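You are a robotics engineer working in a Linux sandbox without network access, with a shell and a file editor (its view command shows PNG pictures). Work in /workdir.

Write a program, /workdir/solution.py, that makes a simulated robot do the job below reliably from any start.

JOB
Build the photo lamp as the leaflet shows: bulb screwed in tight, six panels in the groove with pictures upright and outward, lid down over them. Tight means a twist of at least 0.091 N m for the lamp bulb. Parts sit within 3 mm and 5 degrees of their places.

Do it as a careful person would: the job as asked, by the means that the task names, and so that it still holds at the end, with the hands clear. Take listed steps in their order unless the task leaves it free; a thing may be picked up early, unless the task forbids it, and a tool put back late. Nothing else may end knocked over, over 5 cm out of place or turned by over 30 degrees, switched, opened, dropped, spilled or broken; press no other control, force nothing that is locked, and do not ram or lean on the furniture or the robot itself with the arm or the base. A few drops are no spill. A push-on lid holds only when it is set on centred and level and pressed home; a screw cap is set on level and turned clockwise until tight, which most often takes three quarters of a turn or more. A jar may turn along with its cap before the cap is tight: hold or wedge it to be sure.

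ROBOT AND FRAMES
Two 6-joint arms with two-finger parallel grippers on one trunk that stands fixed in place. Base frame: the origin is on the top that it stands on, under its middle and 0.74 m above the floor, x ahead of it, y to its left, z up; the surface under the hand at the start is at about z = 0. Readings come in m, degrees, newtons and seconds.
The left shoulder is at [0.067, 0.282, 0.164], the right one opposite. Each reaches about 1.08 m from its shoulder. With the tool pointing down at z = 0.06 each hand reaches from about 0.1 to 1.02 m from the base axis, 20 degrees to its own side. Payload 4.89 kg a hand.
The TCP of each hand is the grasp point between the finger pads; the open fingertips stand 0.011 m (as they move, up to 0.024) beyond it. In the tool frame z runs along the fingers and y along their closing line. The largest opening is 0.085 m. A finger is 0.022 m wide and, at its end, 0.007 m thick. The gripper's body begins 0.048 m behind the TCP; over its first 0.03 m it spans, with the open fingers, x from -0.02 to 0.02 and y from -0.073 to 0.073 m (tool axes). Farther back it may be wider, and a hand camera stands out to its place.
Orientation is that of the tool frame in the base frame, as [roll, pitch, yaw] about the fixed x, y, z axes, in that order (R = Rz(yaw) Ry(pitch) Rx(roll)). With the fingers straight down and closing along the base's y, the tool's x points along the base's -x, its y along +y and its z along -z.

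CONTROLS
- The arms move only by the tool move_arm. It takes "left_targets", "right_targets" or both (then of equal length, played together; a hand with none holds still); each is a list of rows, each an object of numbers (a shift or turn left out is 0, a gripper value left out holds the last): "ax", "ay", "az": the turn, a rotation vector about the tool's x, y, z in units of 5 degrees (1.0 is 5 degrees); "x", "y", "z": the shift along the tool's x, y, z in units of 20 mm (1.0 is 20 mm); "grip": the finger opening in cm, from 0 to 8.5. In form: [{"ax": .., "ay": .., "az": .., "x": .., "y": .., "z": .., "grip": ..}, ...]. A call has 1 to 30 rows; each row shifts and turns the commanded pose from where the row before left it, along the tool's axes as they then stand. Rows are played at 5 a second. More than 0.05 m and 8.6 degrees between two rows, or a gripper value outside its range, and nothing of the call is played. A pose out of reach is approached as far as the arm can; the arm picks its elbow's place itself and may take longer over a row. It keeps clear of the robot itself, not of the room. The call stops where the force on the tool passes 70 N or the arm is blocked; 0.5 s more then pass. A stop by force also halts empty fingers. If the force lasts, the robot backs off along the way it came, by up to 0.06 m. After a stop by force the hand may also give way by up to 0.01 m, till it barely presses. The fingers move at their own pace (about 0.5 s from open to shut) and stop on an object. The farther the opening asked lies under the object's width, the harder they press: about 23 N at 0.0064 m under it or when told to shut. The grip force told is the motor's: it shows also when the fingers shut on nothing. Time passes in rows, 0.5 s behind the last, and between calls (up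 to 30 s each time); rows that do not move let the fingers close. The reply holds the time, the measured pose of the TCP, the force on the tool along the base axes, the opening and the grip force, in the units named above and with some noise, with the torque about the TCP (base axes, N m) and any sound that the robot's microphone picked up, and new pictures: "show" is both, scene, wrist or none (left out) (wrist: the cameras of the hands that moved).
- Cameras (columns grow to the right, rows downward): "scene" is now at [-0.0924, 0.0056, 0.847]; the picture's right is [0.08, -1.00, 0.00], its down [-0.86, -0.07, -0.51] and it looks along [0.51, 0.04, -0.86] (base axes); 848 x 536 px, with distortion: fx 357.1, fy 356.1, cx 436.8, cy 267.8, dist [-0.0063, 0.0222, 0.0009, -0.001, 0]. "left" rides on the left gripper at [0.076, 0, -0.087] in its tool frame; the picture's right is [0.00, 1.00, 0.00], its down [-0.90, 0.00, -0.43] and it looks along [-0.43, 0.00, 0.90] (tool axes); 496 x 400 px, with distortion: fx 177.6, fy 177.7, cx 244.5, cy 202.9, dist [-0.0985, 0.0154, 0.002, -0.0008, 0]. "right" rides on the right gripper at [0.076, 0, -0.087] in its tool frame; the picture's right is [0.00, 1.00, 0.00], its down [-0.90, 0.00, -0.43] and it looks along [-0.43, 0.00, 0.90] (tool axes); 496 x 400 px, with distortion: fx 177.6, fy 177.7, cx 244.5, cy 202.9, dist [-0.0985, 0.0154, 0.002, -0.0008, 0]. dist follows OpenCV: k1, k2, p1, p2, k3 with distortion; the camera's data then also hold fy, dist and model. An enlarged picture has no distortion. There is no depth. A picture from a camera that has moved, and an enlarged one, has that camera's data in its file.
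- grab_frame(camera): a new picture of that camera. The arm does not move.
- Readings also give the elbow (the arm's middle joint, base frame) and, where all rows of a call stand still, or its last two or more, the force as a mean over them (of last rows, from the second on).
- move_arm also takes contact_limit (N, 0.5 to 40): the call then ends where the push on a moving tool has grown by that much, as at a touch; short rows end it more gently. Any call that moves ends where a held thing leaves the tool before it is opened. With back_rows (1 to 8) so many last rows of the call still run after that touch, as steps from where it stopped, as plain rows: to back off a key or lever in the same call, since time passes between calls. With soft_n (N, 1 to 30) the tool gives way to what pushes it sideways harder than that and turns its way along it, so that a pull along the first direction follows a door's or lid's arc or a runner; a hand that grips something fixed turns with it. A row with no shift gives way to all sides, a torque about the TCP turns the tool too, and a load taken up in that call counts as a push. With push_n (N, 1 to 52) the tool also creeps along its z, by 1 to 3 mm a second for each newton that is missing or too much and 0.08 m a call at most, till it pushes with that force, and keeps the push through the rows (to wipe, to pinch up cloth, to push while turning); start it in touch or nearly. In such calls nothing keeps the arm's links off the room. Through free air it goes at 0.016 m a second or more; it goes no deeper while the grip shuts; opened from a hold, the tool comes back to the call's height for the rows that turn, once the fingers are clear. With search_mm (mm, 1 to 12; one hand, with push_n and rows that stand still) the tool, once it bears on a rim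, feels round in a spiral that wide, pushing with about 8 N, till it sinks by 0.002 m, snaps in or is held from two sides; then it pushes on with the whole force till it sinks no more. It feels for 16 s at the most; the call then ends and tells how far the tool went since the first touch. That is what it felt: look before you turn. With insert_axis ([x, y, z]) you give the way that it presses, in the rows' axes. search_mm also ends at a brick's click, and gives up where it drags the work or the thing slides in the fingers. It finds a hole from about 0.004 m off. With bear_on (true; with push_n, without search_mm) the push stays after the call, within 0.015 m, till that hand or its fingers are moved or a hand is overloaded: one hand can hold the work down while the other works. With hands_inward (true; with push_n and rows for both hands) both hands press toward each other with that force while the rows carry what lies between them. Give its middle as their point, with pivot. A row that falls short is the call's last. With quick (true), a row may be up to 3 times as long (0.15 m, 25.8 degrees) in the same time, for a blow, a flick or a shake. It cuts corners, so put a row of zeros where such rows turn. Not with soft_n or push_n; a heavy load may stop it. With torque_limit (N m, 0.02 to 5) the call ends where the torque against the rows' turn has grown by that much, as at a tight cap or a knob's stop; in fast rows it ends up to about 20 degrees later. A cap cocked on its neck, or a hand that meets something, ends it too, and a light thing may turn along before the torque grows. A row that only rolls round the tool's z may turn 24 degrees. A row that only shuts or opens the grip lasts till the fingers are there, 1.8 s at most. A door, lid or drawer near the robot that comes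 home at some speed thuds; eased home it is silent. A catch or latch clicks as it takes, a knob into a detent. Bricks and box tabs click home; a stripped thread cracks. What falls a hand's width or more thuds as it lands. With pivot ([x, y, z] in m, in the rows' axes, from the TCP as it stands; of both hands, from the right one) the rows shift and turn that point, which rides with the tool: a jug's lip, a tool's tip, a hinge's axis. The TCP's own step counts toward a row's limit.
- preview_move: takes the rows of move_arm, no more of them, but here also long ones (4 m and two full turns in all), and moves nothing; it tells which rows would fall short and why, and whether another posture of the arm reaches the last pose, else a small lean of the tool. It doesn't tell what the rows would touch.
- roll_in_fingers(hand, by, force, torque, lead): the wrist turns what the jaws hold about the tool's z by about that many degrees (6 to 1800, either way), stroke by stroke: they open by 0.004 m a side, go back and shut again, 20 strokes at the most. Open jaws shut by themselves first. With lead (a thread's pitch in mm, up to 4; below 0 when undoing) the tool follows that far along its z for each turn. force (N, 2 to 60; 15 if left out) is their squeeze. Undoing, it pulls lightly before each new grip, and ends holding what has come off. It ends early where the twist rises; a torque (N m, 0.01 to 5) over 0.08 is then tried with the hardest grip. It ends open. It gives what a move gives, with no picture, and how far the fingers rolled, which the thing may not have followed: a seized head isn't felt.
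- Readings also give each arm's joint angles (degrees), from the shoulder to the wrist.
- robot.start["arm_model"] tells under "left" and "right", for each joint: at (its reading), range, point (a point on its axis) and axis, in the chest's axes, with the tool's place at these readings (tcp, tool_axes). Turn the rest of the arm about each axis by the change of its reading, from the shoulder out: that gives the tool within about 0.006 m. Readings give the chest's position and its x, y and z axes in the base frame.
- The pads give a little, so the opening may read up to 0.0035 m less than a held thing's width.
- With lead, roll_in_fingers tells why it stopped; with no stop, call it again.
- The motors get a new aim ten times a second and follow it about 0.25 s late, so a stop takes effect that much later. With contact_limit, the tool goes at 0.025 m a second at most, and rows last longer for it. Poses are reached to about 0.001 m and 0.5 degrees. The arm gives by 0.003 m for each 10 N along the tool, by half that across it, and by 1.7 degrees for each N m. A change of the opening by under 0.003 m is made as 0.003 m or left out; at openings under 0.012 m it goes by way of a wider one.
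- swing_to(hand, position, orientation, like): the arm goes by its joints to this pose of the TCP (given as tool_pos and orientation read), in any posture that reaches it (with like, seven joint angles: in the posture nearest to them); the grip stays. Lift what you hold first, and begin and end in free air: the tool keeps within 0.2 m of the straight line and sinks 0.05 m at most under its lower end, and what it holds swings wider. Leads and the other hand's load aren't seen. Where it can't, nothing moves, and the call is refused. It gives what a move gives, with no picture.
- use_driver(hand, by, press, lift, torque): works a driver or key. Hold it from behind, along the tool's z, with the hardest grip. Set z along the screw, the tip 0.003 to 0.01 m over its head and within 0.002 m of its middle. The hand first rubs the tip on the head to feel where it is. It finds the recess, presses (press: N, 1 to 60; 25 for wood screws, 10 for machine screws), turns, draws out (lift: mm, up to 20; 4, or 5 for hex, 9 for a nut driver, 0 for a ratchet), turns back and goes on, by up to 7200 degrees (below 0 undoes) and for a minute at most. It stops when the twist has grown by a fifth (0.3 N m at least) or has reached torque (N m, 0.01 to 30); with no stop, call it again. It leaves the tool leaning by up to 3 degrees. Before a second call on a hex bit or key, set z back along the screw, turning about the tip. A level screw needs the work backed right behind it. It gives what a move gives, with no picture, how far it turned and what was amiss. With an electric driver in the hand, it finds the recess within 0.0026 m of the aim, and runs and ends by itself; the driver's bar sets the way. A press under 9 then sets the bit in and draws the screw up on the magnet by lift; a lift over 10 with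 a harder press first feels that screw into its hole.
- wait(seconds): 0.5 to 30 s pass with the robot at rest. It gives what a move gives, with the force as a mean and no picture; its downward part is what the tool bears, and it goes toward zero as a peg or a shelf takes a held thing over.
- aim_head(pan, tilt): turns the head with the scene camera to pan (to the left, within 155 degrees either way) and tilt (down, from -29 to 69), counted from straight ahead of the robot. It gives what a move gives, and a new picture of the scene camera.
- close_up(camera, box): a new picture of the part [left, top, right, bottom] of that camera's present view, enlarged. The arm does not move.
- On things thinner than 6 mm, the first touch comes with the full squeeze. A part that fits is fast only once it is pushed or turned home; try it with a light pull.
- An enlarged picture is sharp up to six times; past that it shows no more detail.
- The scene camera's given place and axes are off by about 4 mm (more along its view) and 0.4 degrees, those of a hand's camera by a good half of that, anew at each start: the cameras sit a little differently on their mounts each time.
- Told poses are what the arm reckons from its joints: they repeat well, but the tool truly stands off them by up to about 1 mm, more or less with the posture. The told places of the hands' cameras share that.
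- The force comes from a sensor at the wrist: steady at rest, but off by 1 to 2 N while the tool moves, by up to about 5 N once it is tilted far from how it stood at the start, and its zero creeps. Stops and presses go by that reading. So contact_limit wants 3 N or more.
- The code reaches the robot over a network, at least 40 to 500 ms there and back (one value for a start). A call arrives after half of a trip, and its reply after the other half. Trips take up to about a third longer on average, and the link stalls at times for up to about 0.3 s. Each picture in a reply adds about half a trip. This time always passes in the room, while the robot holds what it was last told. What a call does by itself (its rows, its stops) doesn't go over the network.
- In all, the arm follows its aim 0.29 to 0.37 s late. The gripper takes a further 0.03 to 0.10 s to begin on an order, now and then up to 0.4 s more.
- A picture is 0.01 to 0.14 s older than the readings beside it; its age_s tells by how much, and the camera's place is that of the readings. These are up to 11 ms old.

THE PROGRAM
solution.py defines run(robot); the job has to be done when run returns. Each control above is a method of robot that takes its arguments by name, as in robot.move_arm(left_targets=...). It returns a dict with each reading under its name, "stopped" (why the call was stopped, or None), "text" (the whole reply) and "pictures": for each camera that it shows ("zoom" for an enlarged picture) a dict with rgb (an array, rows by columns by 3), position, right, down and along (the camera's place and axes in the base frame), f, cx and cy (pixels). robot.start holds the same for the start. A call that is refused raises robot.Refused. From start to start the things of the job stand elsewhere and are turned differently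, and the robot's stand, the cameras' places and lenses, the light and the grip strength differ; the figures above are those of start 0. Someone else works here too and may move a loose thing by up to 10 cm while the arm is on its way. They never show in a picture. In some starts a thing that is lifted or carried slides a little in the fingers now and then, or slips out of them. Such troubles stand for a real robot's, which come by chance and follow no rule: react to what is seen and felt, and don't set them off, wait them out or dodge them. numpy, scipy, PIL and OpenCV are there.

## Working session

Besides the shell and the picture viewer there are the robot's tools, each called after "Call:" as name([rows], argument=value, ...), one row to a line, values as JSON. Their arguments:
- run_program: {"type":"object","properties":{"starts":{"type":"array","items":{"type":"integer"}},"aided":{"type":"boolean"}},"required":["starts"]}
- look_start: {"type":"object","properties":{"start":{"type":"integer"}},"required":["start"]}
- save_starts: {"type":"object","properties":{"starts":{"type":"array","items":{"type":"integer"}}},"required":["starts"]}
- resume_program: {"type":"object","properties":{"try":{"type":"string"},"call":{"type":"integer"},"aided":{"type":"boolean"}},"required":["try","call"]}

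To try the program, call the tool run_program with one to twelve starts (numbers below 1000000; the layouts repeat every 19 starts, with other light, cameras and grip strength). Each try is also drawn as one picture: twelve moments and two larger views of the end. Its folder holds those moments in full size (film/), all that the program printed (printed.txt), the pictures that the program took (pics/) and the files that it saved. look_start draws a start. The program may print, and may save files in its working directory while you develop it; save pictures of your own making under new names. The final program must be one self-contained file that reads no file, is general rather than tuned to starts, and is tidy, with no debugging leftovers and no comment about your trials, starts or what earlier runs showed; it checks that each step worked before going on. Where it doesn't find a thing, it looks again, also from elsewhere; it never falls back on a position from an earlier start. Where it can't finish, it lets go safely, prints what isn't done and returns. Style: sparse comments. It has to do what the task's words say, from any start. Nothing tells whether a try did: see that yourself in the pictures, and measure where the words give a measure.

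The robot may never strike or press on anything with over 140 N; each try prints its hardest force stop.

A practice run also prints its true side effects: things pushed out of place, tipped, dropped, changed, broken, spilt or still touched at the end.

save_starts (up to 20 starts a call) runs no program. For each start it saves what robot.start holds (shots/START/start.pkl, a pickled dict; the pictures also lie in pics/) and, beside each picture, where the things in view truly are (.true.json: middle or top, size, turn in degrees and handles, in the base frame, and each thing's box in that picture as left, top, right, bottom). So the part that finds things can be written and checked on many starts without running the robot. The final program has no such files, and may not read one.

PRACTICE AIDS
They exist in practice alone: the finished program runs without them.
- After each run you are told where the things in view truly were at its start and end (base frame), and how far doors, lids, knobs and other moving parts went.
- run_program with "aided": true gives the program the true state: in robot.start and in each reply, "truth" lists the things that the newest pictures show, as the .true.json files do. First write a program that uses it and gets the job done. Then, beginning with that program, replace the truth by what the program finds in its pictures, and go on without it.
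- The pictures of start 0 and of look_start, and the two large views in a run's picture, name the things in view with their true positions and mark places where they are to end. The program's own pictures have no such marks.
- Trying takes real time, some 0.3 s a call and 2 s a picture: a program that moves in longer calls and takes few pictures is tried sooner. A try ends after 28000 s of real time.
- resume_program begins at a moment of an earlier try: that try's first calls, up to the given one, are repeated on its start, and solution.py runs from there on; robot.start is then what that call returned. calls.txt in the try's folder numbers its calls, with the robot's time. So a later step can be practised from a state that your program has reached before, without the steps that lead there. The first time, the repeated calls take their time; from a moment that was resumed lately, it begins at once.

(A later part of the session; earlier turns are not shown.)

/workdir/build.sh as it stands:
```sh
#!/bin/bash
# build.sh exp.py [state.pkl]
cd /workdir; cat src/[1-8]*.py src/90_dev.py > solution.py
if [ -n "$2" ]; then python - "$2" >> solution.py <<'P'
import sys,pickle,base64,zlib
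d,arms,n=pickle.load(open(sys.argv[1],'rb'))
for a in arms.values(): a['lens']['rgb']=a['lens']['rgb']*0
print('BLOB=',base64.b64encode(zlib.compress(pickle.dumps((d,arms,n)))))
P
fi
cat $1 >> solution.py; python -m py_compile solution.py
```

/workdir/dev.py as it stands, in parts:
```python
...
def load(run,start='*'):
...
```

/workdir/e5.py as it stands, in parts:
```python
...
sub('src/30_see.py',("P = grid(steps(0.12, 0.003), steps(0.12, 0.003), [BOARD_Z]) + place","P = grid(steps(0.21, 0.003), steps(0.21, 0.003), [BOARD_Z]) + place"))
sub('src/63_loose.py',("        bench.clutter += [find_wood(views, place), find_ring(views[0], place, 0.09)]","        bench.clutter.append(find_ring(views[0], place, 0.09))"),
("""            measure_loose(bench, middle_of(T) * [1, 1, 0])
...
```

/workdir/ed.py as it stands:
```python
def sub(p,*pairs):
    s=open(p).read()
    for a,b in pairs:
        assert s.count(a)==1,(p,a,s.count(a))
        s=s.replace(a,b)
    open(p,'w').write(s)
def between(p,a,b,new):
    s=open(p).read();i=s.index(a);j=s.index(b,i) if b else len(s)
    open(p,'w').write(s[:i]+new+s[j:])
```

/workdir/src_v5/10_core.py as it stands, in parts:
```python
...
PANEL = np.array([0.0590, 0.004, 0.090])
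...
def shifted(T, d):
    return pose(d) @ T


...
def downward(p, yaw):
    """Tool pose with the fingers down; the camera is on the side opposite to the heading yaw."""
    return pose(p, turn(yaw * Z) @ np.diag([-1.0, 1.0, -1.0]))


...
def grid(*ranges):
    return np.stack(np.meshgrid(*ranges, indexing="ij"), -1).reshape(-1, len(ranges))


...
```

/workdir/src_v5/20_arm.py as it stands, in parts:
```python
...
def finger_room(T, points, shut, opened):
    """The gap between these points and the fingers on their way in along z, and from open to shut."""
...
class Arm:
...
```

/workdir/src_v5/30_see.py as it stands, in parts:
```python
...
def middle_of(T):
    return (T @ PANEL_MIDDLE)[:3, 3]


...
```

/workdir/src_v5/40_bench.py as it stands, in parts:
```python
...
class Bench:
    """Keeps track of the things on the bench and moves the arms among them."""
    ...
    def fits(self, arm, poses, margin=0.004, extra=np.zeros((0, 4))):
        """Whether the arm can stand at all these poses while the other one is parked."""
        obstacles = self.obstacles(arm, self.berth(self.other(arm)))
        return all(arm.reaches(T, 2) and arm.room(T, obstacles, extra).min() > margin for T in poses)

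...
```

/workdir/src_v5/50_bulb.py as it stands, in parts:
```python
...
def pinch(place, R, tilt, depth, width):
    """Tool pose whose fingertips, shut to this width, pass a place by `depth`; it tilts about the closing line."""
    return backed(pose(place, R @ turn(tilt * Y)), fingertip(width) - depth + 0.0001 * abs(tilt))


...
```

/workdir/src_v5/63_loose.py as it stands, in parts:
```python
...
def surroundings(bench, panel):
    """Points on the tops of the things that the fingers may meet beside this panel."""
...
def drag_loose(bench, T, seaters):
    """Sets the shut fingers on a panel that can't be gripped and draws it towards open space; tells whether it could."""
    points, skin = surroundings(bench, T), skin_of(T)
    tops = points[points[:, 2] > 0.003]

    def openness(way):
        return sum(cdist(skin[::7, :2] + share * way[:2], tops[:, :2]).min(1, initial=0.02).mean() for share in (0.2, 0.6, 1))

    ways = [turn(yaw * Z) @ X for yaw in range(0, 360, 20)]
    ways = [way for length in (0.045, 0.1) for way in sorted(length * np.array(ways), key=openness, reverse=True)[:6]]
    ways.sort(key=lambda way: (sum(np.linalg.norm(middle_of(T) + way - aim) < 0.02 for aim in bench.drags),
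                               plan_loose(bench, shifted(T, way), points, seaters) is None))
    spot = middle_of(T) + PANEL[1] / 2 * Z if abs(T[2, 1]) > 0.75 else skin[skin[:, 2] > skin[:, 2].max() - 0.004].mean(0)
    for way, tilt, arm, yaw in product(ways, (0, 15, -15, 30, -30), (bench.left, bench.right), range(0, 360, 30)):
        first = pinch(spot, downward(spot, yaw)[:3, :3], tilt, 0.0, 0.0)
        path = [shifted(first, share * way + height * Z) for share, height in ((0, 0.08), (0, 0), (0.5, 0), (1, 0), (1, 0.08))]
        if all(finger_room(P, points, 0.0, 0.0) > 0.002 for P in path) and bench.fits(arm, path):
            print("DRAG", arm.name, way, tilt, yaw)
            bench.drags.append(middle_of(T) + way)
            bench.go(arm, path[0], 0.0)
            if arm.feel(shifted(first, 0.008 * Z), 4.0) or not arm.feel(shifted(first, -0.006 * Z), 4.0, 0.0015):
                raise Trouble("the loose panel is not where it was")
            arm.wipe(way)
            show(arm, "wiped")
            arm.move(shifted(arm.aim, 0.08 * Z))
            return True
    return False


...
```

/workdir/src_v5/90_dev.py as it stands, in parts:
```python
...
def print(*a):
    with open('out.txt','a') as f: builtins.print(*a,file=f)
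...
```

```bash
cd /workdir && cat src/20_arm.py; cat drop.py; cat full.py
```

```text
# ---------------------------------------------------------------- arms

CAMERA = pose([0.0757, 0, -0.087], turn(-25.48 * Y) @ turn(90 * Z))

HAND = np.vstack([beads(-0.242 * Z, -0.10 * Z, 0.045), beads([0, -0.054, -0.066], [0, 0.054, -0.066], 0.022),
                  beads([0.04, 0, -0.11], [0.078, 0, -0.09], 0.028)])
FINGERS = beads([0, -0.04, -0.005], [0, 0.04, -0.005], 0.025)
LINK_RADII = 0.06, 0.065, 0.05, 0.05, 0.05
FARTHEST = 0.61
SPARE = 0.013


def fingertip(width):
    """How far the fingertips stand beyond the TCP."""
    return 0.0245 - 0.0135 * (width / 0.085) ** 2


def finger_hulls(width):
    """Convex pieces of the gripper, in tool axes."""
    tip, half = fingertip(width), width / 2
    pieces = [corners([-0.02, -0.073, -0.078], [0.02, 0.073, -0.048])]
    for side in (1, -1):
        pad = corners([-0.012, half, tip - 0.04], [0.012, half + 0.009, tip + 0.001])
        link = np.vstack([corners([-0.016, half + 0.005, tip - 0.04], [0.016, half + 0.022, tip - 0.018]),
                          corners([-0.02, 0.012, -0.07], [0.02, 0.05 + 0.6 * half, -0.05])])
        pieces += [pad * [1, side, 1], link * [1, side, 1]]
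    return pieces


def finger_room(T, points, shut, opened):
    """The gap between these points and the fingers on their way in along z, and from open to shut."""
    x, y, z = apply(inv(T), points).T
    tip = fingertip(shut)
    wide = np.interp(z, [-0.048, tip - 0.025, tip - 0.018], [0.02, 0.016, 0.011])
    outer = np.interp(z, [-0.063, -0.0265, tip - 0.025, tip], [0.073, *(opened / 2 + np.array([0.032, 0.012, 0.008]))])
    inner = np.interp(z, [-0.048, -0.02], [-0.01, shut / 2])
    return np.max([np.abs(x) - wide, np.abs(y) - outer, inner - np.abs(y), z - tip], axis=0).min()


def route(A, B, spin=0.0, step=0.04, swing=8.0):
    """Poses on the straight way from A to B, with `spin` more degrees about the tool's z."""
    normal = np.cross(A[:3, 2], B[:3, 2])
    lean = angle(A[:3, 2], B[:3, 2]) * unit(normal + 1e-12)
    roll = heading((turn(lean) @ A[:3, :3]).T @ B[:3, 0]) + spin
    shift = B[:3, 3] - A[:3, 3]
    count = int(np.ceil(max(np.linalg.norm(shift) / step, np.hypot(np.linalg.norm(lean), roll) / swing, 1) - 1e-9))
    return [pose(A[:3, 3] + s * shift, turn(s * lean) @ A[:3, :3] @ turn(s * roll * Z))
            for s in np.arange(1, count + 1) / count]


def rows_of(start, poses):
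    rows = []
    for A, B in zip([start] + poses, poses):
        D = inv(A) @ B
        values = np.r_[D[:3, 3] / 0.02, turn_of(D[:3, :3]) / 5]
        rows.append(dict(zip(("x", "y", "z", "ax", "ay", "az"), map(float, values))))
    return rows


class Arm:
    def __init__(self, robot, name, readings):
        self.robot, self.name, self.readings = robot, name, readings
        self.side = 1 if name == "left" else -1
        chest = np.array(readings["chest position"])
        self.root = chest + robot.start["arm_model"][name]["point"][0]
        self.lens = robot.start["pictures"][name]
        self.mount = np.zeros(6)
        self.white = None
        self.load = self.held = self.thickness = None
        self.refused = []
        self.bias = np.eye(4)
        self.aim = self.tool

    def read(self, what):
        return self.readings[f"{self.name}_{what}"]

    @property
    def tool(self):
        """The told pose, corrected so that it agrees with the hand's last picture."""
        R = Rotation.from_euler("xyz", self.read("orientation"), degrees=True).as_matrix()
        return self.bias @ pose(self.read("tool_pos"), R)

    @property
    def calibrated(self):
        return self.white is not None

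    @property
    def width(self):
        return self.read("grip_width")

    def solve(self, T):
        """Joint angles (base, shoulder, elbow, pitch, bend, roll) and link points for a tool pose, or None."""
        mirror = np.array([1, -self.side, 1])
        z, x = T[:3, 2] * mirror, T[:3, 0] * mirror
        wrist = (T[:3, 3] - self.root) * mirror - 0.242 * z
        radius = np.hypot(*wrist[:2])
        if radius < 0.14:
            return None
        base = heading(wrist) - np.degrees(np.arcsin(0.134 / radius))
        ahead, inward = turn(base * Z).T[:2]
        link = unit(np.cross(z, inward))
        hub = wrist - 0.1 * link - 0.127 * inward
        length = np.hypot(hub @ ahead, hub[2])
        if not 0.13 < length < 0.81:
            return None
        elbow = np.degrees(np.arccos((length ** 2 - 0.425 ** 2 - 0.392 ** 2) / (2 * 0.425 * 0.392)))
        lift = np.arctan2(hub @ ahead, hub[2]) - np.arccos((length ** 2 + 0.425 ** 2 - 0.392 ** 2) / (2 * 0.425 * length))
        pitch = np.degrees(lift) + elbow + 90 - np.degrees(np.arctan2(link @ ahead, link[2]))
        roll = np.degrees(np.arctan2(np.cross(-link, x) @ z, -link @ x))
        joints = np.array([base, np.degrees(lift), elbow, wrap(pitch - 100) + 100, angle(z, inward), roll])
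        knee = 0.425 * (np.sin(lift) * ahead + np.cos(lift) * Z)
        points = np.array([0.138 * inward, knee + 0.138 * inward, knee, hub, wrist - 0.1 * link, wrist])
        return joints, points * mirror + self.root

    def body(self, T):
        """Balls that fill the arm and the hand, without the fingers."""
        solution = self.solve(T)
        if solution is None:
            return carried(T, HAND)
        points = solution[1]
        links = [beads(a, b, radius) for a, b, radius in zip(points, points[1:], LINK_RADII)]
        return np.vstack([beads(self.root, 1.15 * points[0] - 0.15 * self.root, 0.075), *links, carried(T, HAND)])

    def self_room(self, T, extra):
        """How far the hand and its load are from the zone that the controller keeps clear round the shoulder."""
        solution = self.solve(T)
        if solution is None:
            return 0.0
        shoulder, elbow = solution[1][:2]
        zone = np.vstack([beads(self.root * [1, 1, 0], self.root, 0.08), beads(shoulder, elbow, 0.082),
                          beads(self.root, 1.15 * shoulder - 0.15 * self.root, 0.08)])
        return distances(carried(T, np.vstack([HAND, FINGERS, extra])), zone).min()

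    def room(self, T, obstacles, extra=np.zeros((0, 4))):
        """Distances to each obstacle, the arm's own shoulder, the bench and the wall; `extra` balls ride with the tool."""
        balls = np.vstack([self.body(T), carried(T, extra)])
        x, _, z, radius = balls.T
        return np.r_[distances(balls, obstacles), self.self_room(T, extra), (z - radius).min(), FARTHEST - (x + radius).max()]

    def reaches(self, T, spare=0.0):
        solution = self.solve(T)
        low, high = np.array([[-165, -92, 8, -60, 15, -172], [165, 108, 159, 268, 165, 172]])
        if any(np.all(np.less(gap(T, bad), (0.02, 8))) for bad in self.refused):
            return False
        return solution is not None and bool(np.all((solution[0] > low + spare) & (solution[0] < high - spare)))

    def can_follow(self, start, poses):
        if not all(self.reaches(T) for T in poses):
            return False
        solutions = [solution[0] for solution in map(self.solve, [start] + poses) if solution]
        return len(solutions) < 2 or np.abs(np.diff(solutions, axis=0)).max() < 60

    def way(self, stops, **pace):
        """Poses through these stops that keep the joints in range, or None."""
        poses = []
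        for A, B in zip(stops, stops[1:]):
            if len(stops) > 2 and np.allclose(A, B):
                continue
            legs = (route(A, B, spin, **pace) for spin in (0, 360, -360))
            leg = next((leg for leg in legs if self.can_follow(A, leg)), None)
            if leg is None:
                return None
            poses += leg
        return poses

    def send(self, rows, **options):
        try:
            self.readings.update(self.robot.move_arm(**{self.name + "_targets": rows}, **options))
        except self.robot.Refused as refusal:
            raise Trouble(f"the robot refused a move: {refusal}") from None
        return self.readings["stopped"]

    def check_hold(self):
        if self.load is not None and self.width < 0.6 * self.thickness:
            name, self.load = self.load, None
            raise Trouble(f"the {name} slipped out of the fingers")

    def follow(self, poses, grip=None, **options):
        """Plays the poses; returns why the arm stopped, or None."""
        for k in range(0, len(poses), 30):
            part = poses[k:k + 30]
            rows = rows_of(self.aim, part)
            if grip is not None and k == 0:
                rows[0]["grip"] = 100 * grip
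            stopped = self.send(rows, **options)
            short = not stopped and "out of reach" in self.readings["text"] and gap(self.tool, part[-1])[0] > 0.004
            self.aim = self.tool if stopped or short else part[-1]
            self.check_hold()
            if short:
                self.refused.append(part[-1])
                raise Trouble(f"the {self.name} arm fell short of its aim")
            if stopped:
                return stopped
        return None

    def play(self, poses, grip=None):
        stopped = self.follow(poses, grip)
        if stopped:
            raise Trouble(stopped)

    def move(self, goal, grip=None, step=0.02):
        self.play(route(self.aim, goal, step=step), grip)

    def rebase(self):
        """In free air the tool is where it was told to be."""
        if gap(self.tool, self.aim)[0] > 0.002:
            self.aim = self.tool

    def settle(self, goal, step=0.02):
        """Moves to the goal, allowing for how far the tool now stands off its aim."""
        self.move(goal @ inv(self.tool) @ self.aim, step=step)

    def feel(self, goal, force=5.0, step=0.004):
        """Settles at the goal unless it touches something on the way; tells whether it did."""
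        before = np.array(self.read("wrist_force"))
        stopped = self.follow(route(self.aim, goal @ inv(self.tool) @ self.aim, step=step), contact_limit=force)
        return stopped is not None or np.linalg.norm(self.read("wrist_force") - before) > 0.7 * force

    def search(self):
        """Presses down lightly and feels round for an opening."""
        self.send([{}] * 3, push_n=6, search_mm=3, insert_axis=[float(v) for v in -self.aim[2, :3]])
        self.aim = self.tool
        self.check_hold()

    def wipe(self, way):
        """Moves sideways while it presses lightly along the fingers."""
        poses = route(self.aim, shifted(self.aim, way), step=np.linalg.norm(way) / 24)
        self.send([{}] * 5 + rows_of(self.aim, poses), push_n=6, soft_n=9)
        self.aim = self.tool

    def grip(self, width):
        self.send([{"grip": 100 * width}])

    def close_on(self, name, T, width):
        """Shuts the fingers on a thing at T that should be this wide."""
        for opening in (width - 0.012, 0.0) if width > 0.04 else (0.0,):
            self.grip(opening)
            if abs(self.width - width) > max(0.002, 0.15 * width):
                self.grip(min(width + 0.014, 0.085))
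                raise Trouble(f"the fingers missed the {name}")
        self.load, self.held, self.thickness = name, inv(self.tool) @ T, width

    def let_go(self, opening):
        self.load = None
        self.grip(opening)

    def room_for(self, G, width):
        """The gap between these fingers and those of the other hand, should it grip the held thing at G."""
        points = [np.linspace(a, b, 12) for hull in finger_hulls(self.thickness) for a, b in combinations(hull, 2)]
        return finger_room(self.held @ G, np.vstack(points), width, width + SPARE)

    def take_from(self, giver, G, width):
        """Grips what the other hand holds at G, where it is this wide; that hand lets go and draws back."""
        self.move(backed(giver.thing @ G, 0.035), width + SPARE)
        if self.feel(giver.thing @ G, 4.0) and gap(self.tool, giver.thing @ G)[0] > 0.003:
            self.move(backed(self.aim, 0.06), step=0.012)
            raise Trouble(f"something is in the way of the fingers at the {giver.load}")
        self.close_on(giver.load, giver.thing, width)
        giver.let_go(giver.thickness + SPARE)
        giver.move(backed(giver.aim, 0.06), step=0.015)

    @property
    def thing(self):
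        """The pose of what the fingers hold."""
        return self.tool @ self.held

    def slides(self, most=0.015):
        """Where it would be, had it slid towards the fingertips."""
        return [shifted(self.thing, d * self.tool[:3, 2]) for d in np.arange(0, most + 0.001, 0.005)]

    def accept(self, results):
        """Takes over the best fit (pose, fit) of the held thing; one far from the present pose has to be clearly better."""
        T, fit = max(results, key=lambda result: result[1].share - 15 * min(gap(result[0], self.thing)[0], 0.008))
        print("held", self.load, (inv(self.thing) @ T)[:3, 3] * 1000, turn_of((inv(self.thing) @ T)[:3, :3]), fit.share, fit.count)
        if fit.share > 0.52:
            self.held = inv(self.tool) @ T
        return fit.share > 0.52

    def look(self, points=None):
        """A picture of the hand's camera: whole, or enlarged so that it holds these points."""
        self.readings.update(self.robot.wait(seconds=0.5))
        self.check_hold()
        if points is None:
            picture = self.robot.grab_frame(camera=self.name)["pictures"][self.name]
        else:
            lens = View(self.lens)
            lens.told = self.tool @ CAMERA
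            lens.remount(self.mount)
            uv = lens.pixels(points)
            low, high = np.clip([uv.min(0) - 4, uv.max(0) + 4], 0, lens.size)
            half = np.maximum((high - low) / 2, [42, 34])
            middle = np.clip((low + high) / 2, half, lens.size - half)
            box = [int(v) for v in np.r_[middle - half, middle + half]]
            picture = self.robot.close_up(camera=self.name, box=box)["pictures"]["zoom"]
        view = View(picture, self.mount, self.white)
        correction = view.told @ inv(CAMERA) @ inv(self.tool)
        self.bias, self.aim = correction @ self.bias, correction @ self.aim
        view.own = [apply(self.tool, hull) for hull in finger_hulls(self.width)]
        return view


DROP={'left':None,'done':set()};WHAT={}
def PLAN_DROPS(r): return [{'panel':(int(r.integers(0,3)),int(r.integers(3,6)))},{'bulb':(0,),'panel':(int(r.integers(0,6)),)},{'lid':(0,),'panel':(int(r.integers(0,6)),)}][r.choice([0,2,2])]
_send=Arm.send
def send(self,rows,**o):
    b=NOW.get('b')
    if not WHAT:
        DROP['rng']=r=np.random.default_rng(int(self.robot.start['pictures']['scene']['rgb'].sum())%100000)
        WHAT.update(PLAN_DROPS(r));print('FALLEN plan',WHAT)
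    if self.load in WHAT and any(len(r)>1 for r in rows):
        n=len(b.filled) if self.load=='panel' else 0;key=(self.load,n)
        if n in WHAT[self.load] and key not in DROP['done']:
            if DROP['left'] is None:
                DROP['left']=DROP['rng'].integers(7,38)
            if DROP['left']<len(rows):
                i=DROP['left'];DROP['left']=None;DROP['done'].add(key)
                rows=[dict(r) for r in rows[:i+2]]+[{},{},{}];rows[i]['grip']=100*self.width+.8;rows[-1]['grip']=0
                _send(self,rows);_send(self,[{'grip':0}]);print('FALLEN',key,self.tool[:3,3]);return 'dropped'
            DROP['left']-=len(rows)
    return _send(self,rows,**o)
Arm.send=send
_run,_next=run,next_step
def next_step(bench):
    NOW['b']=bench;r=_next(bench);checkpoint(bench,r[1]);return r
_back=draw_back
def draw_back(bench):
    print('FAIL',' '.join(l.strip().split(', in ')[-1] for l in traceback.format_exc().split('\n') if ', in ' in l))
    for a in (bench.left,bench.right):
        with suppress(Trouble): bench.look(a)
    _back(bench)
def run(robot):
    robot=Counted(robot)
    if 'BLOB' in globals():
        b=restore(robot,BLOB);globals()['Bench']=lambda r:b
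    try: _run(robot)
    except Exception: print('CRASH',traceback.format_exc()[-1500:])
_run,_next=run,next_step
def next_step(bench):
    NOW['b']=bench;r=_next(bench);checkpoint(bench,r[1]);return r
_back=draw_back
def draw_back(bench):
    print('FAIL',' '.join(l.strip().split(', in ')[-1] for l in traceback.format_exc().split('\n') if ', in ' in l))
    for a in (bench.left,bench.right):
        with suppress(Trouble): bench.look(a)
    _back(bench)
def run(robot):
    robot=Counted(robot)
    if 'BLOB' in globals():
        b=restore(robot,BLOB);globals()['Bench']=lambda r:b
    try: _run(robot)
    except Exception: print('CRASH',traceback.format_exc()[-1500:])
```

```bash
cd /workdir && cat dev.py | head -30; cat > t42.py <<'P'
from dev import *
import pickle,sys,time
def bench_of(p):
    d,arms,n=pickle.load(open(p,'rb'))
    b=Bench.__new__(Bench);b.__dict__.update(d)
    for n,x in arms.items():
        a=Arm.__new__(Arm);a.__dict__.update(x);setattr(b,n,a)
    return b
if __name__=='__main__':
  b=bench_of('runs/044_start115/state484.pkl')
  T=b.loose[0][0];pts=surroundings(b,T)
  print(middle_of(T),T[:3,1],b.base[:3,3],b.leaflet[:3,3] if hasattr(b.leaflet,'shape') and b.leaflet.shape==(4,4) else b.leaflet)
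  for along in (0,-.03,.03):
   for across in (0,-.015,.015):
    spot=middle_of(T)+PANEL[1]/2*Z+along*T[:3,2]+across*T[:3,0]
    n1=n2=0;best=-1
    for tilt,arm,yaw in product((0,15,-15,30,-30),(b.left,b.right),range(0,360,30)):
        first=pinch(spot,downward(spot,yaw)[:3,:3],tilt,0.,0.)
        r=finger_room(first,pts,0.,0.);best=max(best,r)
        n1+=r>.002;n2+=r>.002 and b.fits(arm,[first,shifted(first,.08*Z)])
    print(along,across,spot,best,n1,n2)
P
python t42.py
```

```text
import pickle,glob,sys
for f in sorted(glob.glob('/workdir/src/[1-8]*.py')): exec(compile(open(f).read(),f,'exec'))
np.set_printoptions(precision=4,suppress=True,linewidth=200,legacy='1.25')
def load(run,start='*'):
    d=glob.glob(f'/workdir/runs/{int(run):03d}_start{start}')[0]
    out=[]
    with open(d+'/views.pkl','rb') as f:
        while True:
            try: s=pickle.load(f)
            except EOFError: break
            v=View.__new__(View);v.own=[];v.__dict__.update(s);v.rgb=v.rgb.astype(np.float32);out.append(v)
    return out
def draw(v,pts=(),scale=2,hid=False,gain=1):
    im=cv2.resize(np.clip(v.rgb*gain,0,255).astype(np.uint8),None,fx=scale,fy=scale,interpolation=cv2.INTER_CUBIC)
    if hid:
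        m=cv2.resize(v.cover(v.own+v.hidden),None,fx=scale,fy=scale,interpolation=cv2.INTER_NEAREST)>0
        im[m]=im[m]*0.7+np.array([0,0,70])
    for P,col in pts:
        if len(P):
          for u in (v.pixels(np.asarray(P)[:,:3])+.5)*scale-.5: cv2.circle(im,(int(np.clip(u[0],-9e3,9e3)*16),int(np.clip(u[1],-9e3,9e3)*16)),20,col,-1,cv2.LINE_AA,4)
    return im
def fitpts(f,E,i=0):
    return [(E[f.good[i]],(0,255,0)),(E[f.seen[i]&~f.good[i]],(255,0,0))]
def sheet(ims,cols,out='/workdir/m1.png'):
    w=max(i.shape[1] for i in ims);h=max(i.shape[0] for i in ims)
    W=np.zeros((h*((len(ims)+cols-1)//cols),w*cols,3),np.uint8)
    for k,i in enumerate(ims): W[(k//cols)*h:(k//cols)*h+i.shape[0],(k%cols)*w:(k%cols)*w+i.shape[1]]=i
    cv2.imwrite(out,W[...,::-1])
def plot(x,y,marks=(),top=.08,w=1200,h=120):
    im=np.full((h,w,3),255,np.uint8);u=(x-x[0])/(x[-1]-x[0])*(w-1);v=h-1-np.clip(y/top,0,1)*(h-2)
[ 0.3572 -0.2369  0.0133] [ 0.3879 -0.1503  0.9093] [ 0.2716 -0.1854  0.    ] [ 0.404 -0.076  0.   ]
0 0 [ 0.3572 -0.2369  0.0153] 0.01534129536382376 20 2
0 -0.015 [ 0.3445 -0.2321  0.0216] 0.00691201689652244 24 4
0 0.015 [ 0.37   -0.2417  0.0091] 0.00910091703051865 16 0
-0.03 0 [ 0.3678 -0.2089  0.0155] 0.015465736316324682 12 4
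-0.03 -0.015 [ 0.355  -0.2041  0.0217] 0.007869531546044872 12 3
-0.03 0.015 [ 0.3806 -0.2136  0.0092] 0.007660069416093384 16 0
0.03 0 [ 0.3466 -0.265   0.0152] 0.015216854411322846 36 3
0.03 -0.015 [ 0.3339 -0.2602  0.0215] 0.017055359071631877 32 18
0.03 0.015 [ 0.3594 -0.2698  0.009 ] 0.008976476078017728 28 0
```

```bash
cd /workdir && python - <<'P'
from ed import sub
sub('src/63_loose.py',
("""    spot = middle_of(T) + PANEL[1] / 2 * Z if abs(T[2, 1]) > 0.75 else skin[skin[:, 2] > skin[:, 2].max() - 0.004].mean(0)
    for way, tilt, arm, yaw in product(ways, (0, 15, -15, 30, -30), (bench.left, bench.right), range(0, 360, 30)):
""","""    if abs(T[2, 1]) > 0.75:
        shifts = [np.zeros(3), *grid([0, 0.015, -0.015], [0.0], [0.03, -0.03])]
        spots = [middle_of(T) + PANEL[1] / 2 * Z + T[:3, :3] @ shift for shift in shifts]
    else:
        spots = [skin[skin[:, 2] > skin[:, 2].max() - 0.004].mean(0)]
    for spot, way, tilt, arm, yaw in product(spots, ways, (0, 15, -15, 30, -30), (bench.left, bench.right), range(0, 360, 30)):
"""))
P
cat > t43.py <<'P'
from t42 import *
b=bench_of('runs/044_start115/state484.pkl')
class Done(Exception): pass
def go(arm,goal,grip=None): print(goal[:3,3]); raise Done
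b.go=go
t=time.time()
try: print(drag_loose(b,b.loose[0][0],[b.left,b.right]))
except Done: pass
print(time.time()-t)
P
python t43.py
```

```text
DRAG right [-0.0078 -0.0443  0.    ] 0 120
[ 0.3466 -0.265   0.1197]
3.1661393642425537
```

```bash
cd /workdir && ./build.sh full.py runs/044_start115/state484.pkl
```

```text
(no output)
```

Call:
resume_program(try="044_start115", call=484)

```text
start 115: the program ran to its end; ended at 1619 s after 243 calls; force stops 0; side effects: none; picture: runs/046_start115/film.png
truly, at the start (base frame, m): photo lamp base middle [0.271, -0.186, 0.02], turned 146.0 degrees; photo panel middle [0.189, 0.077, 0.054], turned -92.0 degrees; photo panel middle [0.242, 0.075, 0.054], turned -92.0 degrees; photo panel middle [0.299, 0.073, 0.054], turned -92.0 degrees; photo panel middle [0.186, -0.023, 0.054], turned -92.0 degrees; photo panel middle [0.238, -0.025, 0.054], turned -92.0 degrees; photo panel middle [0.295, -0.027, 0.054], turned -92.0 degrees; photo lamp lid middle [0.229, -0.521, 0.026], turned -73.0 degrees; lamp bulb middle [0.18, -0.326, 0.043], turned -92.0 degrees; photo lamp leaflet middle [0.495, -0.088, 0.133], turned -92.0 degrees; lid board middle [0.222, -0.423, 0.012], turned -92.0 degrees; panel board middle [0.24, 0.025, 0.012], turned -92.0 degrees
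truly, at the end (base frame, m): photo lamp base middle [0.269, -0.185, 0.02], turned 150.0 degrees; photo panel middle [0.241, -0.234, 0.057], turned -30.0 degrees; photo panel middle [0.298, -0.137, 0.057], turned 150.0 degrees; photo panel middle [0.241, -0.136, 0.057], turned -150.0 degrees; photo panel middle [0.213, -0.186, 0.057], turned -90.0 degrees; photo panel middle [0.297, -0.234, 0.057], turned 30.0 degrees; photo panel middle [0.325, -0.185, 0.057], turned 90.0 degrees; photo lamp lid middle [0.268, -0.185, 0.111], turned -90.0 degrees; photo lamp leaflet middle [0.497, -0.089, 0.133], turned -91.0 degrees
```

```bash
cd /workdir && ./build.sh drop.py
```

```text
(no output)
```

Call:
run_program(starts=[129,130,131,132,133,134,135,136,137,138,139,140])

```text
start 129: the program ran to its end; ended at 785 s after 407 calls; force stops 0; side effects: none; picture: runs/047_start129/film.png
truly, at the start (base frame, m): photo lamp base middle [0.274, -0.098, 0.02], turned -81.0 degrees; photo panel middle [0.233, 0.167, 0.054], turned -81.0 degrees; photo panel middle [0.285, 0.176, 0.054], turned -81.0 degrees; photo panel middle [0.342, 0.185, 0.054], turned -81.0 degrees; photo panel middle [0.249, 0.068, 0.054], turned -81.0 degrees; photo panel middle [0.301, 0.077, 0.054], turned -81.0 degrees; photo panel middle [0.358, 0.086, 0.054], turned -81.0 degrees; photo lamp lid middle [0.308, -0.405, 0.026], turned 175.0 degrees; lamp bulb middle [0.309, -0.262, 0.022], turned -117.0 degrees; photo lamp leaflet middle [0.576, -0.033, 0.133], turned -77.0 degrees; panel board middle [0.293, 0.126, 0.012], turned -81.0 degrees; lid board middle [0.283, -0.336, 0.012], turned -91.0 degrees; folded cleaning cloth middle [0.94, 0.31, 0.13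], turned 180.0 degrees
truly, at the end (base frame, m): photo lamp base middle [0.273, -0.098, 0.02], turned -80.0 degrees; photo panel middle [0.328, -0.088, 0.057], turned 100.0 degrees; photo panel middle [0.292, -0.045, 0.057], turned 160.0 degrees; photo panel middle [0.236, -0.055, 0.057], turned -140.0 degrees; photo panel middle [0.309, -0.14, 0.057], turned 40.0 degrees; photo panel middle [0.254, -0.151, 0.057], turned -20.0 degrees; photo panel middle [0.217, -0.108, 0.057], turned -80.0 degrees; photo lamp lid middle [0.272, -0.097, 0.111], turned 160.0 degrees; lamp bulb middle [0.273, -0.098, 0.06], turned 110.0 degrees; photo lamp leaflet middle [0.576, -0.033, 0.133], turned -77.0 degrees

start 130: the program ran to its end; ended at 1033 s after 537 calls; force stops 0; side effects: none; picture: runs/047_start130/film.png
truly, at the start (base frame, m): photo lamp base middle [0.258, 0.019, 0.02], turned 165.0 degrees; photo panel middle [0.188, 0.286, 0.054], turned -94.0 degrees; photo panel middle [0.241, 0.282, 0.054], turned -94.0 degrees; photo panel middle [0.298, 0.278, 0.054], turned -94.0 degrees; photo panel middle [0.18, 0.186, 0.054], turned -94.0 degrees; photo panel middle [0.233, 0.182, 0.054], turned -94.0 degrees; photo panel middle [0.29, 0.178, 0.054], turned -94.0 degrees; photo lamp lid middle [0.285, -0.257, 0.026], turned 98.0 degrees; lamp bulb middle [0.262, -0.123, 0.022], turned -91.0 degrees; photo lamp leaflet middle [0.514, 0.02, 0.133], turned -85.0 degrees; panel board middle [0.237, 0.232, 0.012], turned -94.0 degrees
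truly, at the end (base frame, m): photo lamp base middle [0.253, 0.021, 0.02], turned 164.0 degrees; photo panel middle [0.269, 0.075, 0.057], turned 164.0 degrees; photo panel middle [0.199, 0.007, 0.057], turned -76.0 degrees; photo panel middle [0.215, 0.062, 0.057], turned -136.0 degrees; photo panel middle [0.238, -0.033, 0.057], turned -16.0 degrees; photo panel middle [0.292, -0.02, 0.057], turned 44.0 degrees; photo panel middle [0.308, 0.033, 0.057], turned 104.0 degrees; photo lamp lid middle [0.254, 0.02, 0.111], turned 103.0 degrees; photo lamp leaflet middle [0.514, 0.02, 0.133], turned -85.0 degrees

start 131: the program ran to its end; ended at 918 s after 501 calls; force stops 0; side effects: none; picture: runs/047_start131/film.png
truly, at the start (base frame, m): photo lamp base middle [0.285, -0.041, 0.02], turned 108.0 degrees; photo panel middle [0.188, 0.218, 0.054], turned -88.0 degrees; photo panel middle [0.24, 0.22, 0.054], turned -88.0 degrees; photo panel middle [0.298, 0.222, 0.054], turned -88.0 degrees; photo panel middle [0.191, 0.118, 0.054], turned -88.0 degrees; photo panel middle [0.244, 0.12, 0.054], turned -88.0 degrees; photo panel middle [0.301, 0.122, 0.054], turned -88.0 degrees; photo lamp lid middle [0.22, -0.346, 0.026], turned -23.0 degrees; lamp bulb middle [0.296, -0.221, 0.022], turned -82.0 degrees; photo lamp leaflet middle [0.507, -0.108, 0.133], turned -85.0 degrees; lid board middle [0.258, -0.267, 0.012], turned -89.0 degrees; panel board middle [0.242, 0.17, 0.012], turned -88.0 degrees
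truly, at the end (base frame, m): photo lamp base middle [0.281, -0.039, 0.02], turned 107.0 degrees; photo panel middle [0.228, -0.055, 0.057], turned -73.0 degrees; photo panel middle [0.269, -0.094, 0.057], turned -13.0 degrees; photo panel middle [0.323, -0.077, 0.057], turned 47.0 degrees; photo panel middle [0.241, 0.0, 0.057], turned -133.0 degrees; photo panel middle [0.294, 0.016, 0.057], turned 167.0 degrees; photo panel middle [0.335, -0.023, 0.057], turned 107.0 degrees; photo lamp lid middle [0.282, -0.039, 0.111], turned -12.0 degrees; lamp bulb middle [0.281, -0.039, 0.06], turned 118.0 degrees; photo lamp leaflet middle [0.507, -0.108, 0.133], turned -85.0 degrees

start 132: the program ran to its end; ended at 963 s after 479 calls; force stops 0; side effects: none; picture: runs/047_start132/film.png
truly, at the start (base frame, m): photo lamp base middle [0.327, -0.053, 0.02], turned -177.0 degrees; photo panel middle [0.228, 0.22, 0.054], turned -81.0 degrees; photo panel middle [0.28, 0.229, 0.054], turned -81.0 degrees; photo panel middle [0.337, 0.238, 0.054], turned -81.0 degrees; photo panel middle [0.244, 0.122, 0.054], turned -81.0 degrees; photo panel middle [0.296, 0.13, 0.054], turned -81.0 degrees; photo panel middle [0.353, 0.139, 0.054], turned -81.0 degrees; photo lamp lid middle [0.229, -0.353, 0.025], turned -112.0 degrees; lamp bulb middle [0.325, -0.185, 0.022], turned 174.0 degrees; photo lamp leaflet middle [0.545, -0.046, 0.133], turned -87.0 degrees; folded cleaning cloth middle [0.94, 0.36, 0.13], turned 180.0 degrees
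truly, at the end (base frame, m): photo lamp base middle [0.327, -0.052, 0.02], turned -177.0 degrees; photo panel middle [0.33, -0.108, 0.057], turned 3.0 degrees; photo panel middle [0.377, -0.078, 0.057], turned 63.0 degrees; photo panel middle [0.374, -0.021, 0.057], turned 123.0 degrees; photo panel middle [0.281, -0.083, 0.057], turned -57.0 degrees; photo panel middle [0.277, -0.026, 0.057], turned -117.0 degrees; photo panel middle [0.325, 0.004, 0.057], turned -177.0 degrees; photo lamp lid middle [0.328, -0.051, 0.111], turned -117.0 degrees; lamp bulb middle [0.327, -0.052, 0.06], turned 132.0 degrees; photo lamp leaflet middle [0.545, -0.046, 0.133], turned -87.0 degrees

start 133: the program ran to its end; ended at 1207 s after 689 calls; force stops 0; side effects: none; picture: runs/047_start133/film.png
truly, at the start (base frame, m): photo lamp base middle [0.227, 0.008, 0.02], turned -19.0 degrees; photo panel middle [0.142, 0.278, 0.054], turned -92.0 degrees; photo panel middle [0.195, 0.276, 0.054], turned -92.0 degrees; photo panel middle [0.252, 0.274, 0.054], turned -92.0 degrees; photo panel middle [0.138, 0.178, 0.054], turned -92.0 degrees; photo panel middle [0.19, 0.176, 0.054], turned -92.0 degrees; photo panel middle [0.248, 0.174, 0.054], turned -92.0 degrees; photo lamp lid middle [0.153, -0.249, 0.026], turned -4.0 degrees; lamp bulb middle [0.142, -0.13, 0.043], turned -89.0 degrees; photo lamp leaflet middle [0.489, -0.005, 0.133], turned -83.0 degrees; panel board middle [0.193, 0.226, 0.012], turned -92.0 degrees; lid board middle [0.188, -0.224, 0.012], turned -89.0 degrees
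truly, at the end (base frame, m): photo lamp base middle [0.223, 0.009, 0.02], turned -21.0 degrees; photo panel middle [0.204, -0.042, 0.057], turned -21.0 degrees; photo panel middle [0.165, 0.0, 0.057], turned -81.0 degrees; photo panel middle [0.187, 0.053, 0.057], turned -141.0 degrees; photo panel middle [0.242, 0.061, 0.057], turned 159.0 degrees; photo panel middle [0.278, 0.017, 0.057], turned 100.0 degrees; photo panel middle [0.258, -0.033, 0.057], turned 39.0 degrees; photo lamp lid middle [0.212, -0.075, 0.066], turned -9.0 degrees; lamp bulb middle [0.223, 0.009, 0.06], turned 132.0 degrees

start 134: the program ran to its end; ended at 1264 s after 616 calls; force stops 0; side effects: none; picture: runs/047_start134/film.png
truly, at the start (base frame, m): photo lamp base middle [0.271, -0.186, 0.02], turned 146.0 degrees; photo panel middle [0.189, 0.077, 0.054], turned -92.0 degrees; photo panel middle [0.242, 0.075, 0.054], turned -92.0 degrees; photo panel middle [0.299, 0.073, 0.054], turned -92.0 degrees; photo panel middle [0.186, -0.023, 0.054], turned -92.0 degrees; photo panel middle [0.238, -0.025, 0.054], turned -92.0 degrees; photo panel middle [0.295, -0.027, 0.054], turned -92.0 degrees; photo lamp lid middle [0.229, -0.521, 0.026], turned -73.0 degrees; lamp bulb middle [0.18, -0.326, 0.043], turned -92.0 degrees; photo lamp leaflet middle [0.495, -0.088, 0.133], turned -92.0 degrees; lid board middle [0.222, -0.423, 0.012], turned -92.0 degrees; panel board middle [0.24, 0.025, 0.012], turned -92.0 degrees
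truly, at the end (base frame, m): photo lamp base middle [0.269, -0.184, 0.02], turned 145.0 degrees; photo panel middle [0.237, -0.23, 0.057], turned -35.0 degrees; photo panel middle [0.293, -0.235, 0.057], turned 25.0 degrees; photo panel middle [0.325, -0.19, 0.057], turned 85.0 degrees; photo panel middle [0.213, -0.18, 0.057], turned -95.0 degrees; photo panel middle [0.245, -0.133, 0.057], turned -155.0 degrees; photo panel middle [0.301, -0.138, 0.057], turned 145.0 degrees; photo lamp lid middle [0.269, -0.184, 0.111], turned -35.0 degrees; lamp bulb middle [0.269, -0.184, 0.06], turned 37.0 degrees; photo lamp leaflet middle [0.495, -0.088, 0.133], turned -92.0 degrees

start 135: the program ran to its end; ended at 1494 s after 820 calls; force stops 0; side effects: none; picture: runs/047_start135/film.png
truly, at the start (base frame, m): photo lamp base middle [0.29, -0.136, 0.02], turned 83.0 degrees; photo panel middle [0.174, 0.134, 0.054], turned -88.0 degrees; photo panel middle [0.226, 0.136, 0.054], turned -88.0 degrees; photo panel middle [0.283, 0.139, 0.054], turned -88.0 degrees; photo panel middle [0.178, 0.034, 0.054], turned -88.0 degrees; photo panel middle [0.23, 0.037, 0.054], turned -88.0 degrees; photo panel middle [0.288, 0.039, 0.054], turned -88.0 degrees; photo lamp lid middle [0.232, -0.482, 0.026], turned 81.0 degrees; photo lamp leaflet middle [0.526, -0.219, 0.133], turned -93.0 degrees; lid board middle [0.225, -0.392, 0.012], turned -100.0 degrees; folded cleaning cloth middle [0.89, 0.26, 0.13], turned 180.0 degrees
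truly, at the end (base frame, m): photo lamp base middle [0.287, -0.136, 0.02], turned 77.0 degrees; photo panel middle [0.342, -0.149, 0.057], turned 77.0 degrees; photo panel middle [0.271, -0.083, 0.057], turned -163.0 degrees; photo panel middle [0.326, -0.096, 0.057], turned 137.0 degrees; photo panel middle [0.233, -0.124, 0.057], turned -103.0 degrees; photo panel middle [0.25, -0.178, 0.057], turned -43.0 degrees; photo panel middle [0.304, -0.19, 0.057], turned 17.0 degrees; photo lamp lid middle [0.288, -0.136, 0.111], turned 77.0 degrees; lamp bulb middle [0.287, -0.136, 0.06], turned 134.0 degrees; photo lamp leaflet middle [0.526, -0.219, 0.133], turned -93.0 degrees

start 136: the program ran to its end; ended at 1322 s after 751 calls; force stops 0; side effects: none; picture: runs/047_start136/film.png
truly, at the start (base frame, m): photo lamp base middle [0.299, -0.077, 0.02], turned -79.0 degrees; photo panel middle [0.217, 0.176, 0.054], turned -87.0 degrees; photo panel middle [0.27, 0.18, 0.054], turned -87.0 degrees; photo panel middle [0.327, 0.183, 0.054], turned -87.0 degrees; photo panel middle [0.223, 0.076, 0.054], turned -87.0 degrees; photo panel middle [0.276, 0.08, 0.054], turned -87.0 degrees; photo panel middle [0.333, 0.083, 0.054], turned -87.0 degrees; photo lamp lid middle [0.322, -0.426, 0.026], turned 25.0 degrees; lamp bulb middle [0.34, -0.248, 0.022], turned -125.0 degrees; photo lamp leaflet middle [0.559, -0.203, 0.133], turned -90.0 degrees; lid board middle [0.3, -0.325, 0.012], turned -93.0 degrees; folded cleaning cloth middle [0.94, 0.31, 0.13], turned 180.0 degrees; panel board middle [0.273, 0.13, 0.012], turned -87.0 degrees
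truly, at the end (base frame, m): photo lamp base middle [0.301, -0.077, 0.02], turned -79.0 degrees; photo panel middle [0.357, -0.066, 0.057], turned 101.0 degrees; photo panel middle [0.318, -0.024, 0.057], turned 162.0 degrees; photo panel middle [0.263, -0.035, 0.057], turned -139.0 degrees; photo panel middle [0.337, -0.117, 0.057], turned 42.0 degrees; photo panel middle [0.283, -0.129, 0.057], turned -19.0 degrees; photo panel middle [0.246, -0.087, 0.057], turned -79.0 degrees; photo lamp lid middle [0.291, -0.167, 0.066], turned 35.0 degrees; lamp bulb middle [0.301, -0.077, 0.06], turned 121.0 degrees; photo lamp leaflet middle [0.559, -0.203, 0.133], turned -90.0 degrees

start 137: the program ran to its end; ended at 1011 s after 530 calls; force stops 0; side effects: none; picture: runs/047_start137/film.png
truly, at the start (base frame, m): photo lamp base middle [0.282, -0.043, 0.02], turned 9.0 degrees; photo panel middle [0.225, 0.204, 0.054], turned -93.0 degrees; photo panel middle [0.278, 0.201, 0.054], turned -93.0 degrees; photo panel middle [0.335, 0.198, 0.054], turned -93.0 degrees; photo panel middle [0.22, 0.104, 0.054], turned -93.0 degrees; photo panel middle [0.273, 0.101, 0.054], turned -93.0 degrees; photo panel middle [0.33, 0.099, 0.054], turned -93.0 degrees; photo lamp lid middle [0.333, -0.374, 0.025], turned 34.0 degrees; lamp bulb middle [0.29, -0.232, 0.022], turned 12.0 degrees; photo lamp leaflet middle [0.554, -0.107, 0.133], turned -93.0 degrees; folded cleaning cloth middle [0.94, 0.36, 0.13], turned 180.0 degrees
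truly, at the end (base frame, m): photo lamp base middle [0.28, -0.042, 0.02], turned 6.0 degrees; photo panel middle [0.274, 0.014, 0.057], turned 6.0 degrees; photo panel middle [0.229, -0.019, 0.057], turned -114.0 degrees; photo panel middle [0.235, -0.075, 0.057], turned -54.0 degrees; photo panel middle [0.326, -0.008, 0.057], turned 126.0 degrees; photo panel middle [0.332, -0.064, 0.057], turned 66.0 degrees; photo panel middle [0.287, -0.098, 0.057], turned 6.0 degrees; photo lamp lid middle [0.281, -0.043, 0.111], turned 6.0 degrees; lamp bulb middle [0.28, -0.042, 0.06], turned 117.0 degrees; photo lamp leaflet middle [0.554, -0.107, 0.133], turned -93.0 degrees

start 138: the program ran to its end; ended at 1607 s after 844 calls; force stops 0; side effects: none; picture: runs/047_start138/film.png
truly, at the start (base frame, m): photo lamp base middle [0.284, -0.032, 0.02], turned -21.0 degrees; photo panel middle [0.187, 0.225, 0.054], turned -90.0 degrees; photo panel middle [0.24, 0.225, 0.054], turned -90.0 degrees; photo panel middle [0.297, 0.225, 0.054], turned -90.0 degrees; photo panel middle [0.187, 0.125, 0.054], turned -90.0 degrees; photo panel middle [0.24, 0.125, 0.054], turned -90.0 degrees; photo panel middle [0.297, 0.125, 0.054], turned -90.0 degrees; photo lamp lid middle [0.283, -0.308, 0.026], turned -21.0 degrees; lamp bulb middle [0.222, -0.172, 0.022], turned -7.0 degrees; photo lamp leaflet middle [0.508, -0.052, 0.133], turned -87.0 degrees; folded cleaning cloth middle [0.89, 0.36, 0.13], turned 180.0 degrees; lid board middle [0.24, -0.27, 0.012], turned -90.0 degrees; panel board middle [0.24, 0.175, 0.012], turned -90.0 degrees
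truly, at the end (base frame, m): photo lamp base middle [0.285, -0.033, 0.02], turned -20.0 degrees; photo panel middle [0.306, 0.021, 0.057], turned 160.0 degrees; photo panel middle [0.248, 0.012, 0.057], turned -140.0 degrees; photo panel middle [0.228, -0.043, 0.057], turned -80.0 degrees; photo panel middle [0.34, -0.024, 0.057], turned 101.0 degrees; photo panel middle [0.32, -0.074, 0.057], turned 40.0 degrees; photo panel middle [0.253, -0.051, 0.046], turned -170.0 degrees; photo lamp lid middle [0.283, -0.308, 0.026], turned -21.0 degrees; lamp bulb middle [0.285, -0.033, 0.06], turned 85.0 degrees; photo lamp leaflet middle [0.508, -0.052, 0.133], turned -87.0 degrees

start 139: the program ran to its end; ended at 992 s after 483 calls; force stops 0; side effects: none; picture: runs/047_start139/film.png
truly, at the start (base frame, m): photo lamp base middle [0.29, -0.003, 0.02], turned -88.0 degrees; photo panel middle [0.242, 0.25, 0.054], turned -88.0 degrees; photo panel middle [0.295, 0.251, 0.054], turned -88.0 degrees; photo panel middle [0.352, 0.253, 0.054], turned -88.0 degrees; photo panel middle [0.246, 0.15, 0.054], turned -88.0 degrees; photo panel middle [0.298, 0.151, 0.054], turned -88.0 degrees; photo panel middle [0.356, 0.153, 0.054], turned -88.0 degrees; photo lamp lid middle [0.243, -0.31, 0.024], turned -123.0 degrees; lamp bulb middle [0.284, -0.19, 0.022], turned -113.0 degrees; photo lamp leaflet middle [0.578, -0.023, 0.133], turned -96.0 degrees; lid board middle [0.314, -0.233, 0.012], turned -96.0 degrees; folded cleaning cloth middle [0.94, 0.41, 0.13], turned 180.0 degrees; panel board middle [0.297, 0.201, 0.012], turned -88.0 degrees
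truly, at the end (base frame, m): photo lamp base middle [0.287, -0.001, 0.02], turned -89.0 degrees; photo panel middle [0.343, 0.001, 0.057], turned 91.0 degrees; photo panel middle [0.315, 0.048, 0.057], turned 151.0 degrees; photo panel middle [0.258, 0.047, 0.057], turned -149.0 degrees; photo panel middle [0.316, -0.049, 0.057], turned 31.0 degrees; photo panel middle [0.26, -0.05, 0.057], turned -29.0 degrees; photo panel middle [0.231, -0.001, 0.057], turned -89.0 degrees; photo lamp lid middle [0.287, -0.001, 0.111], turned -149.0 degrees; lamp bulb middle [0.287, -0.001, 0.06], turned 110.0 degrees

start 140: the program ran to its end; ended at 1271 s after 678 calls; force stops 0; side effects: none; picture: runs/047_start140/film.png
truly, at the start (base frame, m): photo lamp base middle [0.302, -0.086, 0.02], turned -134.0 degrees; photo panel middle [0.234, 0.18, 0.054], turned -87.0 degrees; photo panel middle [0.287, 0.183, 0.054], turned -87.0 degrees; photo panel middle [0.344, 0.186, 0.054], turned -87.0 degrees; photo panel middle [0.24, 0.08, 0.054], turned -87.0 degrees; photo panel middle [0.293, 0.083, 0.054], turned -87.0 degrees; photo panel middle [0.35, 0.086, 0.054], turned -87.0 degrees; photo lamp lid middle [0.324, -0.369, 0.026], turned 85.0 degrees; lamp bulb middle [0.342, -0.225, 0.022], turned 140.0 degrees; photo lamp leaflet middle [0.539, -0.033, 0.133], turned -88.0 degrees; panel board middle [0.29, 0.133, 0.012], turned -87.0 degrees; lid board middle [0.284, -0.314, 0.012], turned -99.0 degrees
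truly, at the end (base frame, m): photo lamp base middle [0.302, -0.089, 0.02], turned -134.0 degrees; photo panel middle [0.262, -0.05, 0.057], turned -134.0 degrees; photo panel middle [0.288, -0.143, 0.057], turned -14.0 degrees; photo panel middle [0.249, -0.104, 0.057], turned -74.0 degrees; photo panel middle [0.342, -0.129, 0.057], turned 46.0 degrees; photo panel middle [0.356, -0.074, 0.057], turned 106.0 degrees; photo panel middle [0.317, -0.035, 0.057], turned 166.0 degrees; photo lamp lid middle [0.302, -0.089, 0.111], turned 106.0 degrees; lamp bulb middle [0.302, -0.089, 0.06], turned 111.0 degrees; photo lamp leaflet middle [0.544, -0.033, 0.133], turned -89.0 degrees
```

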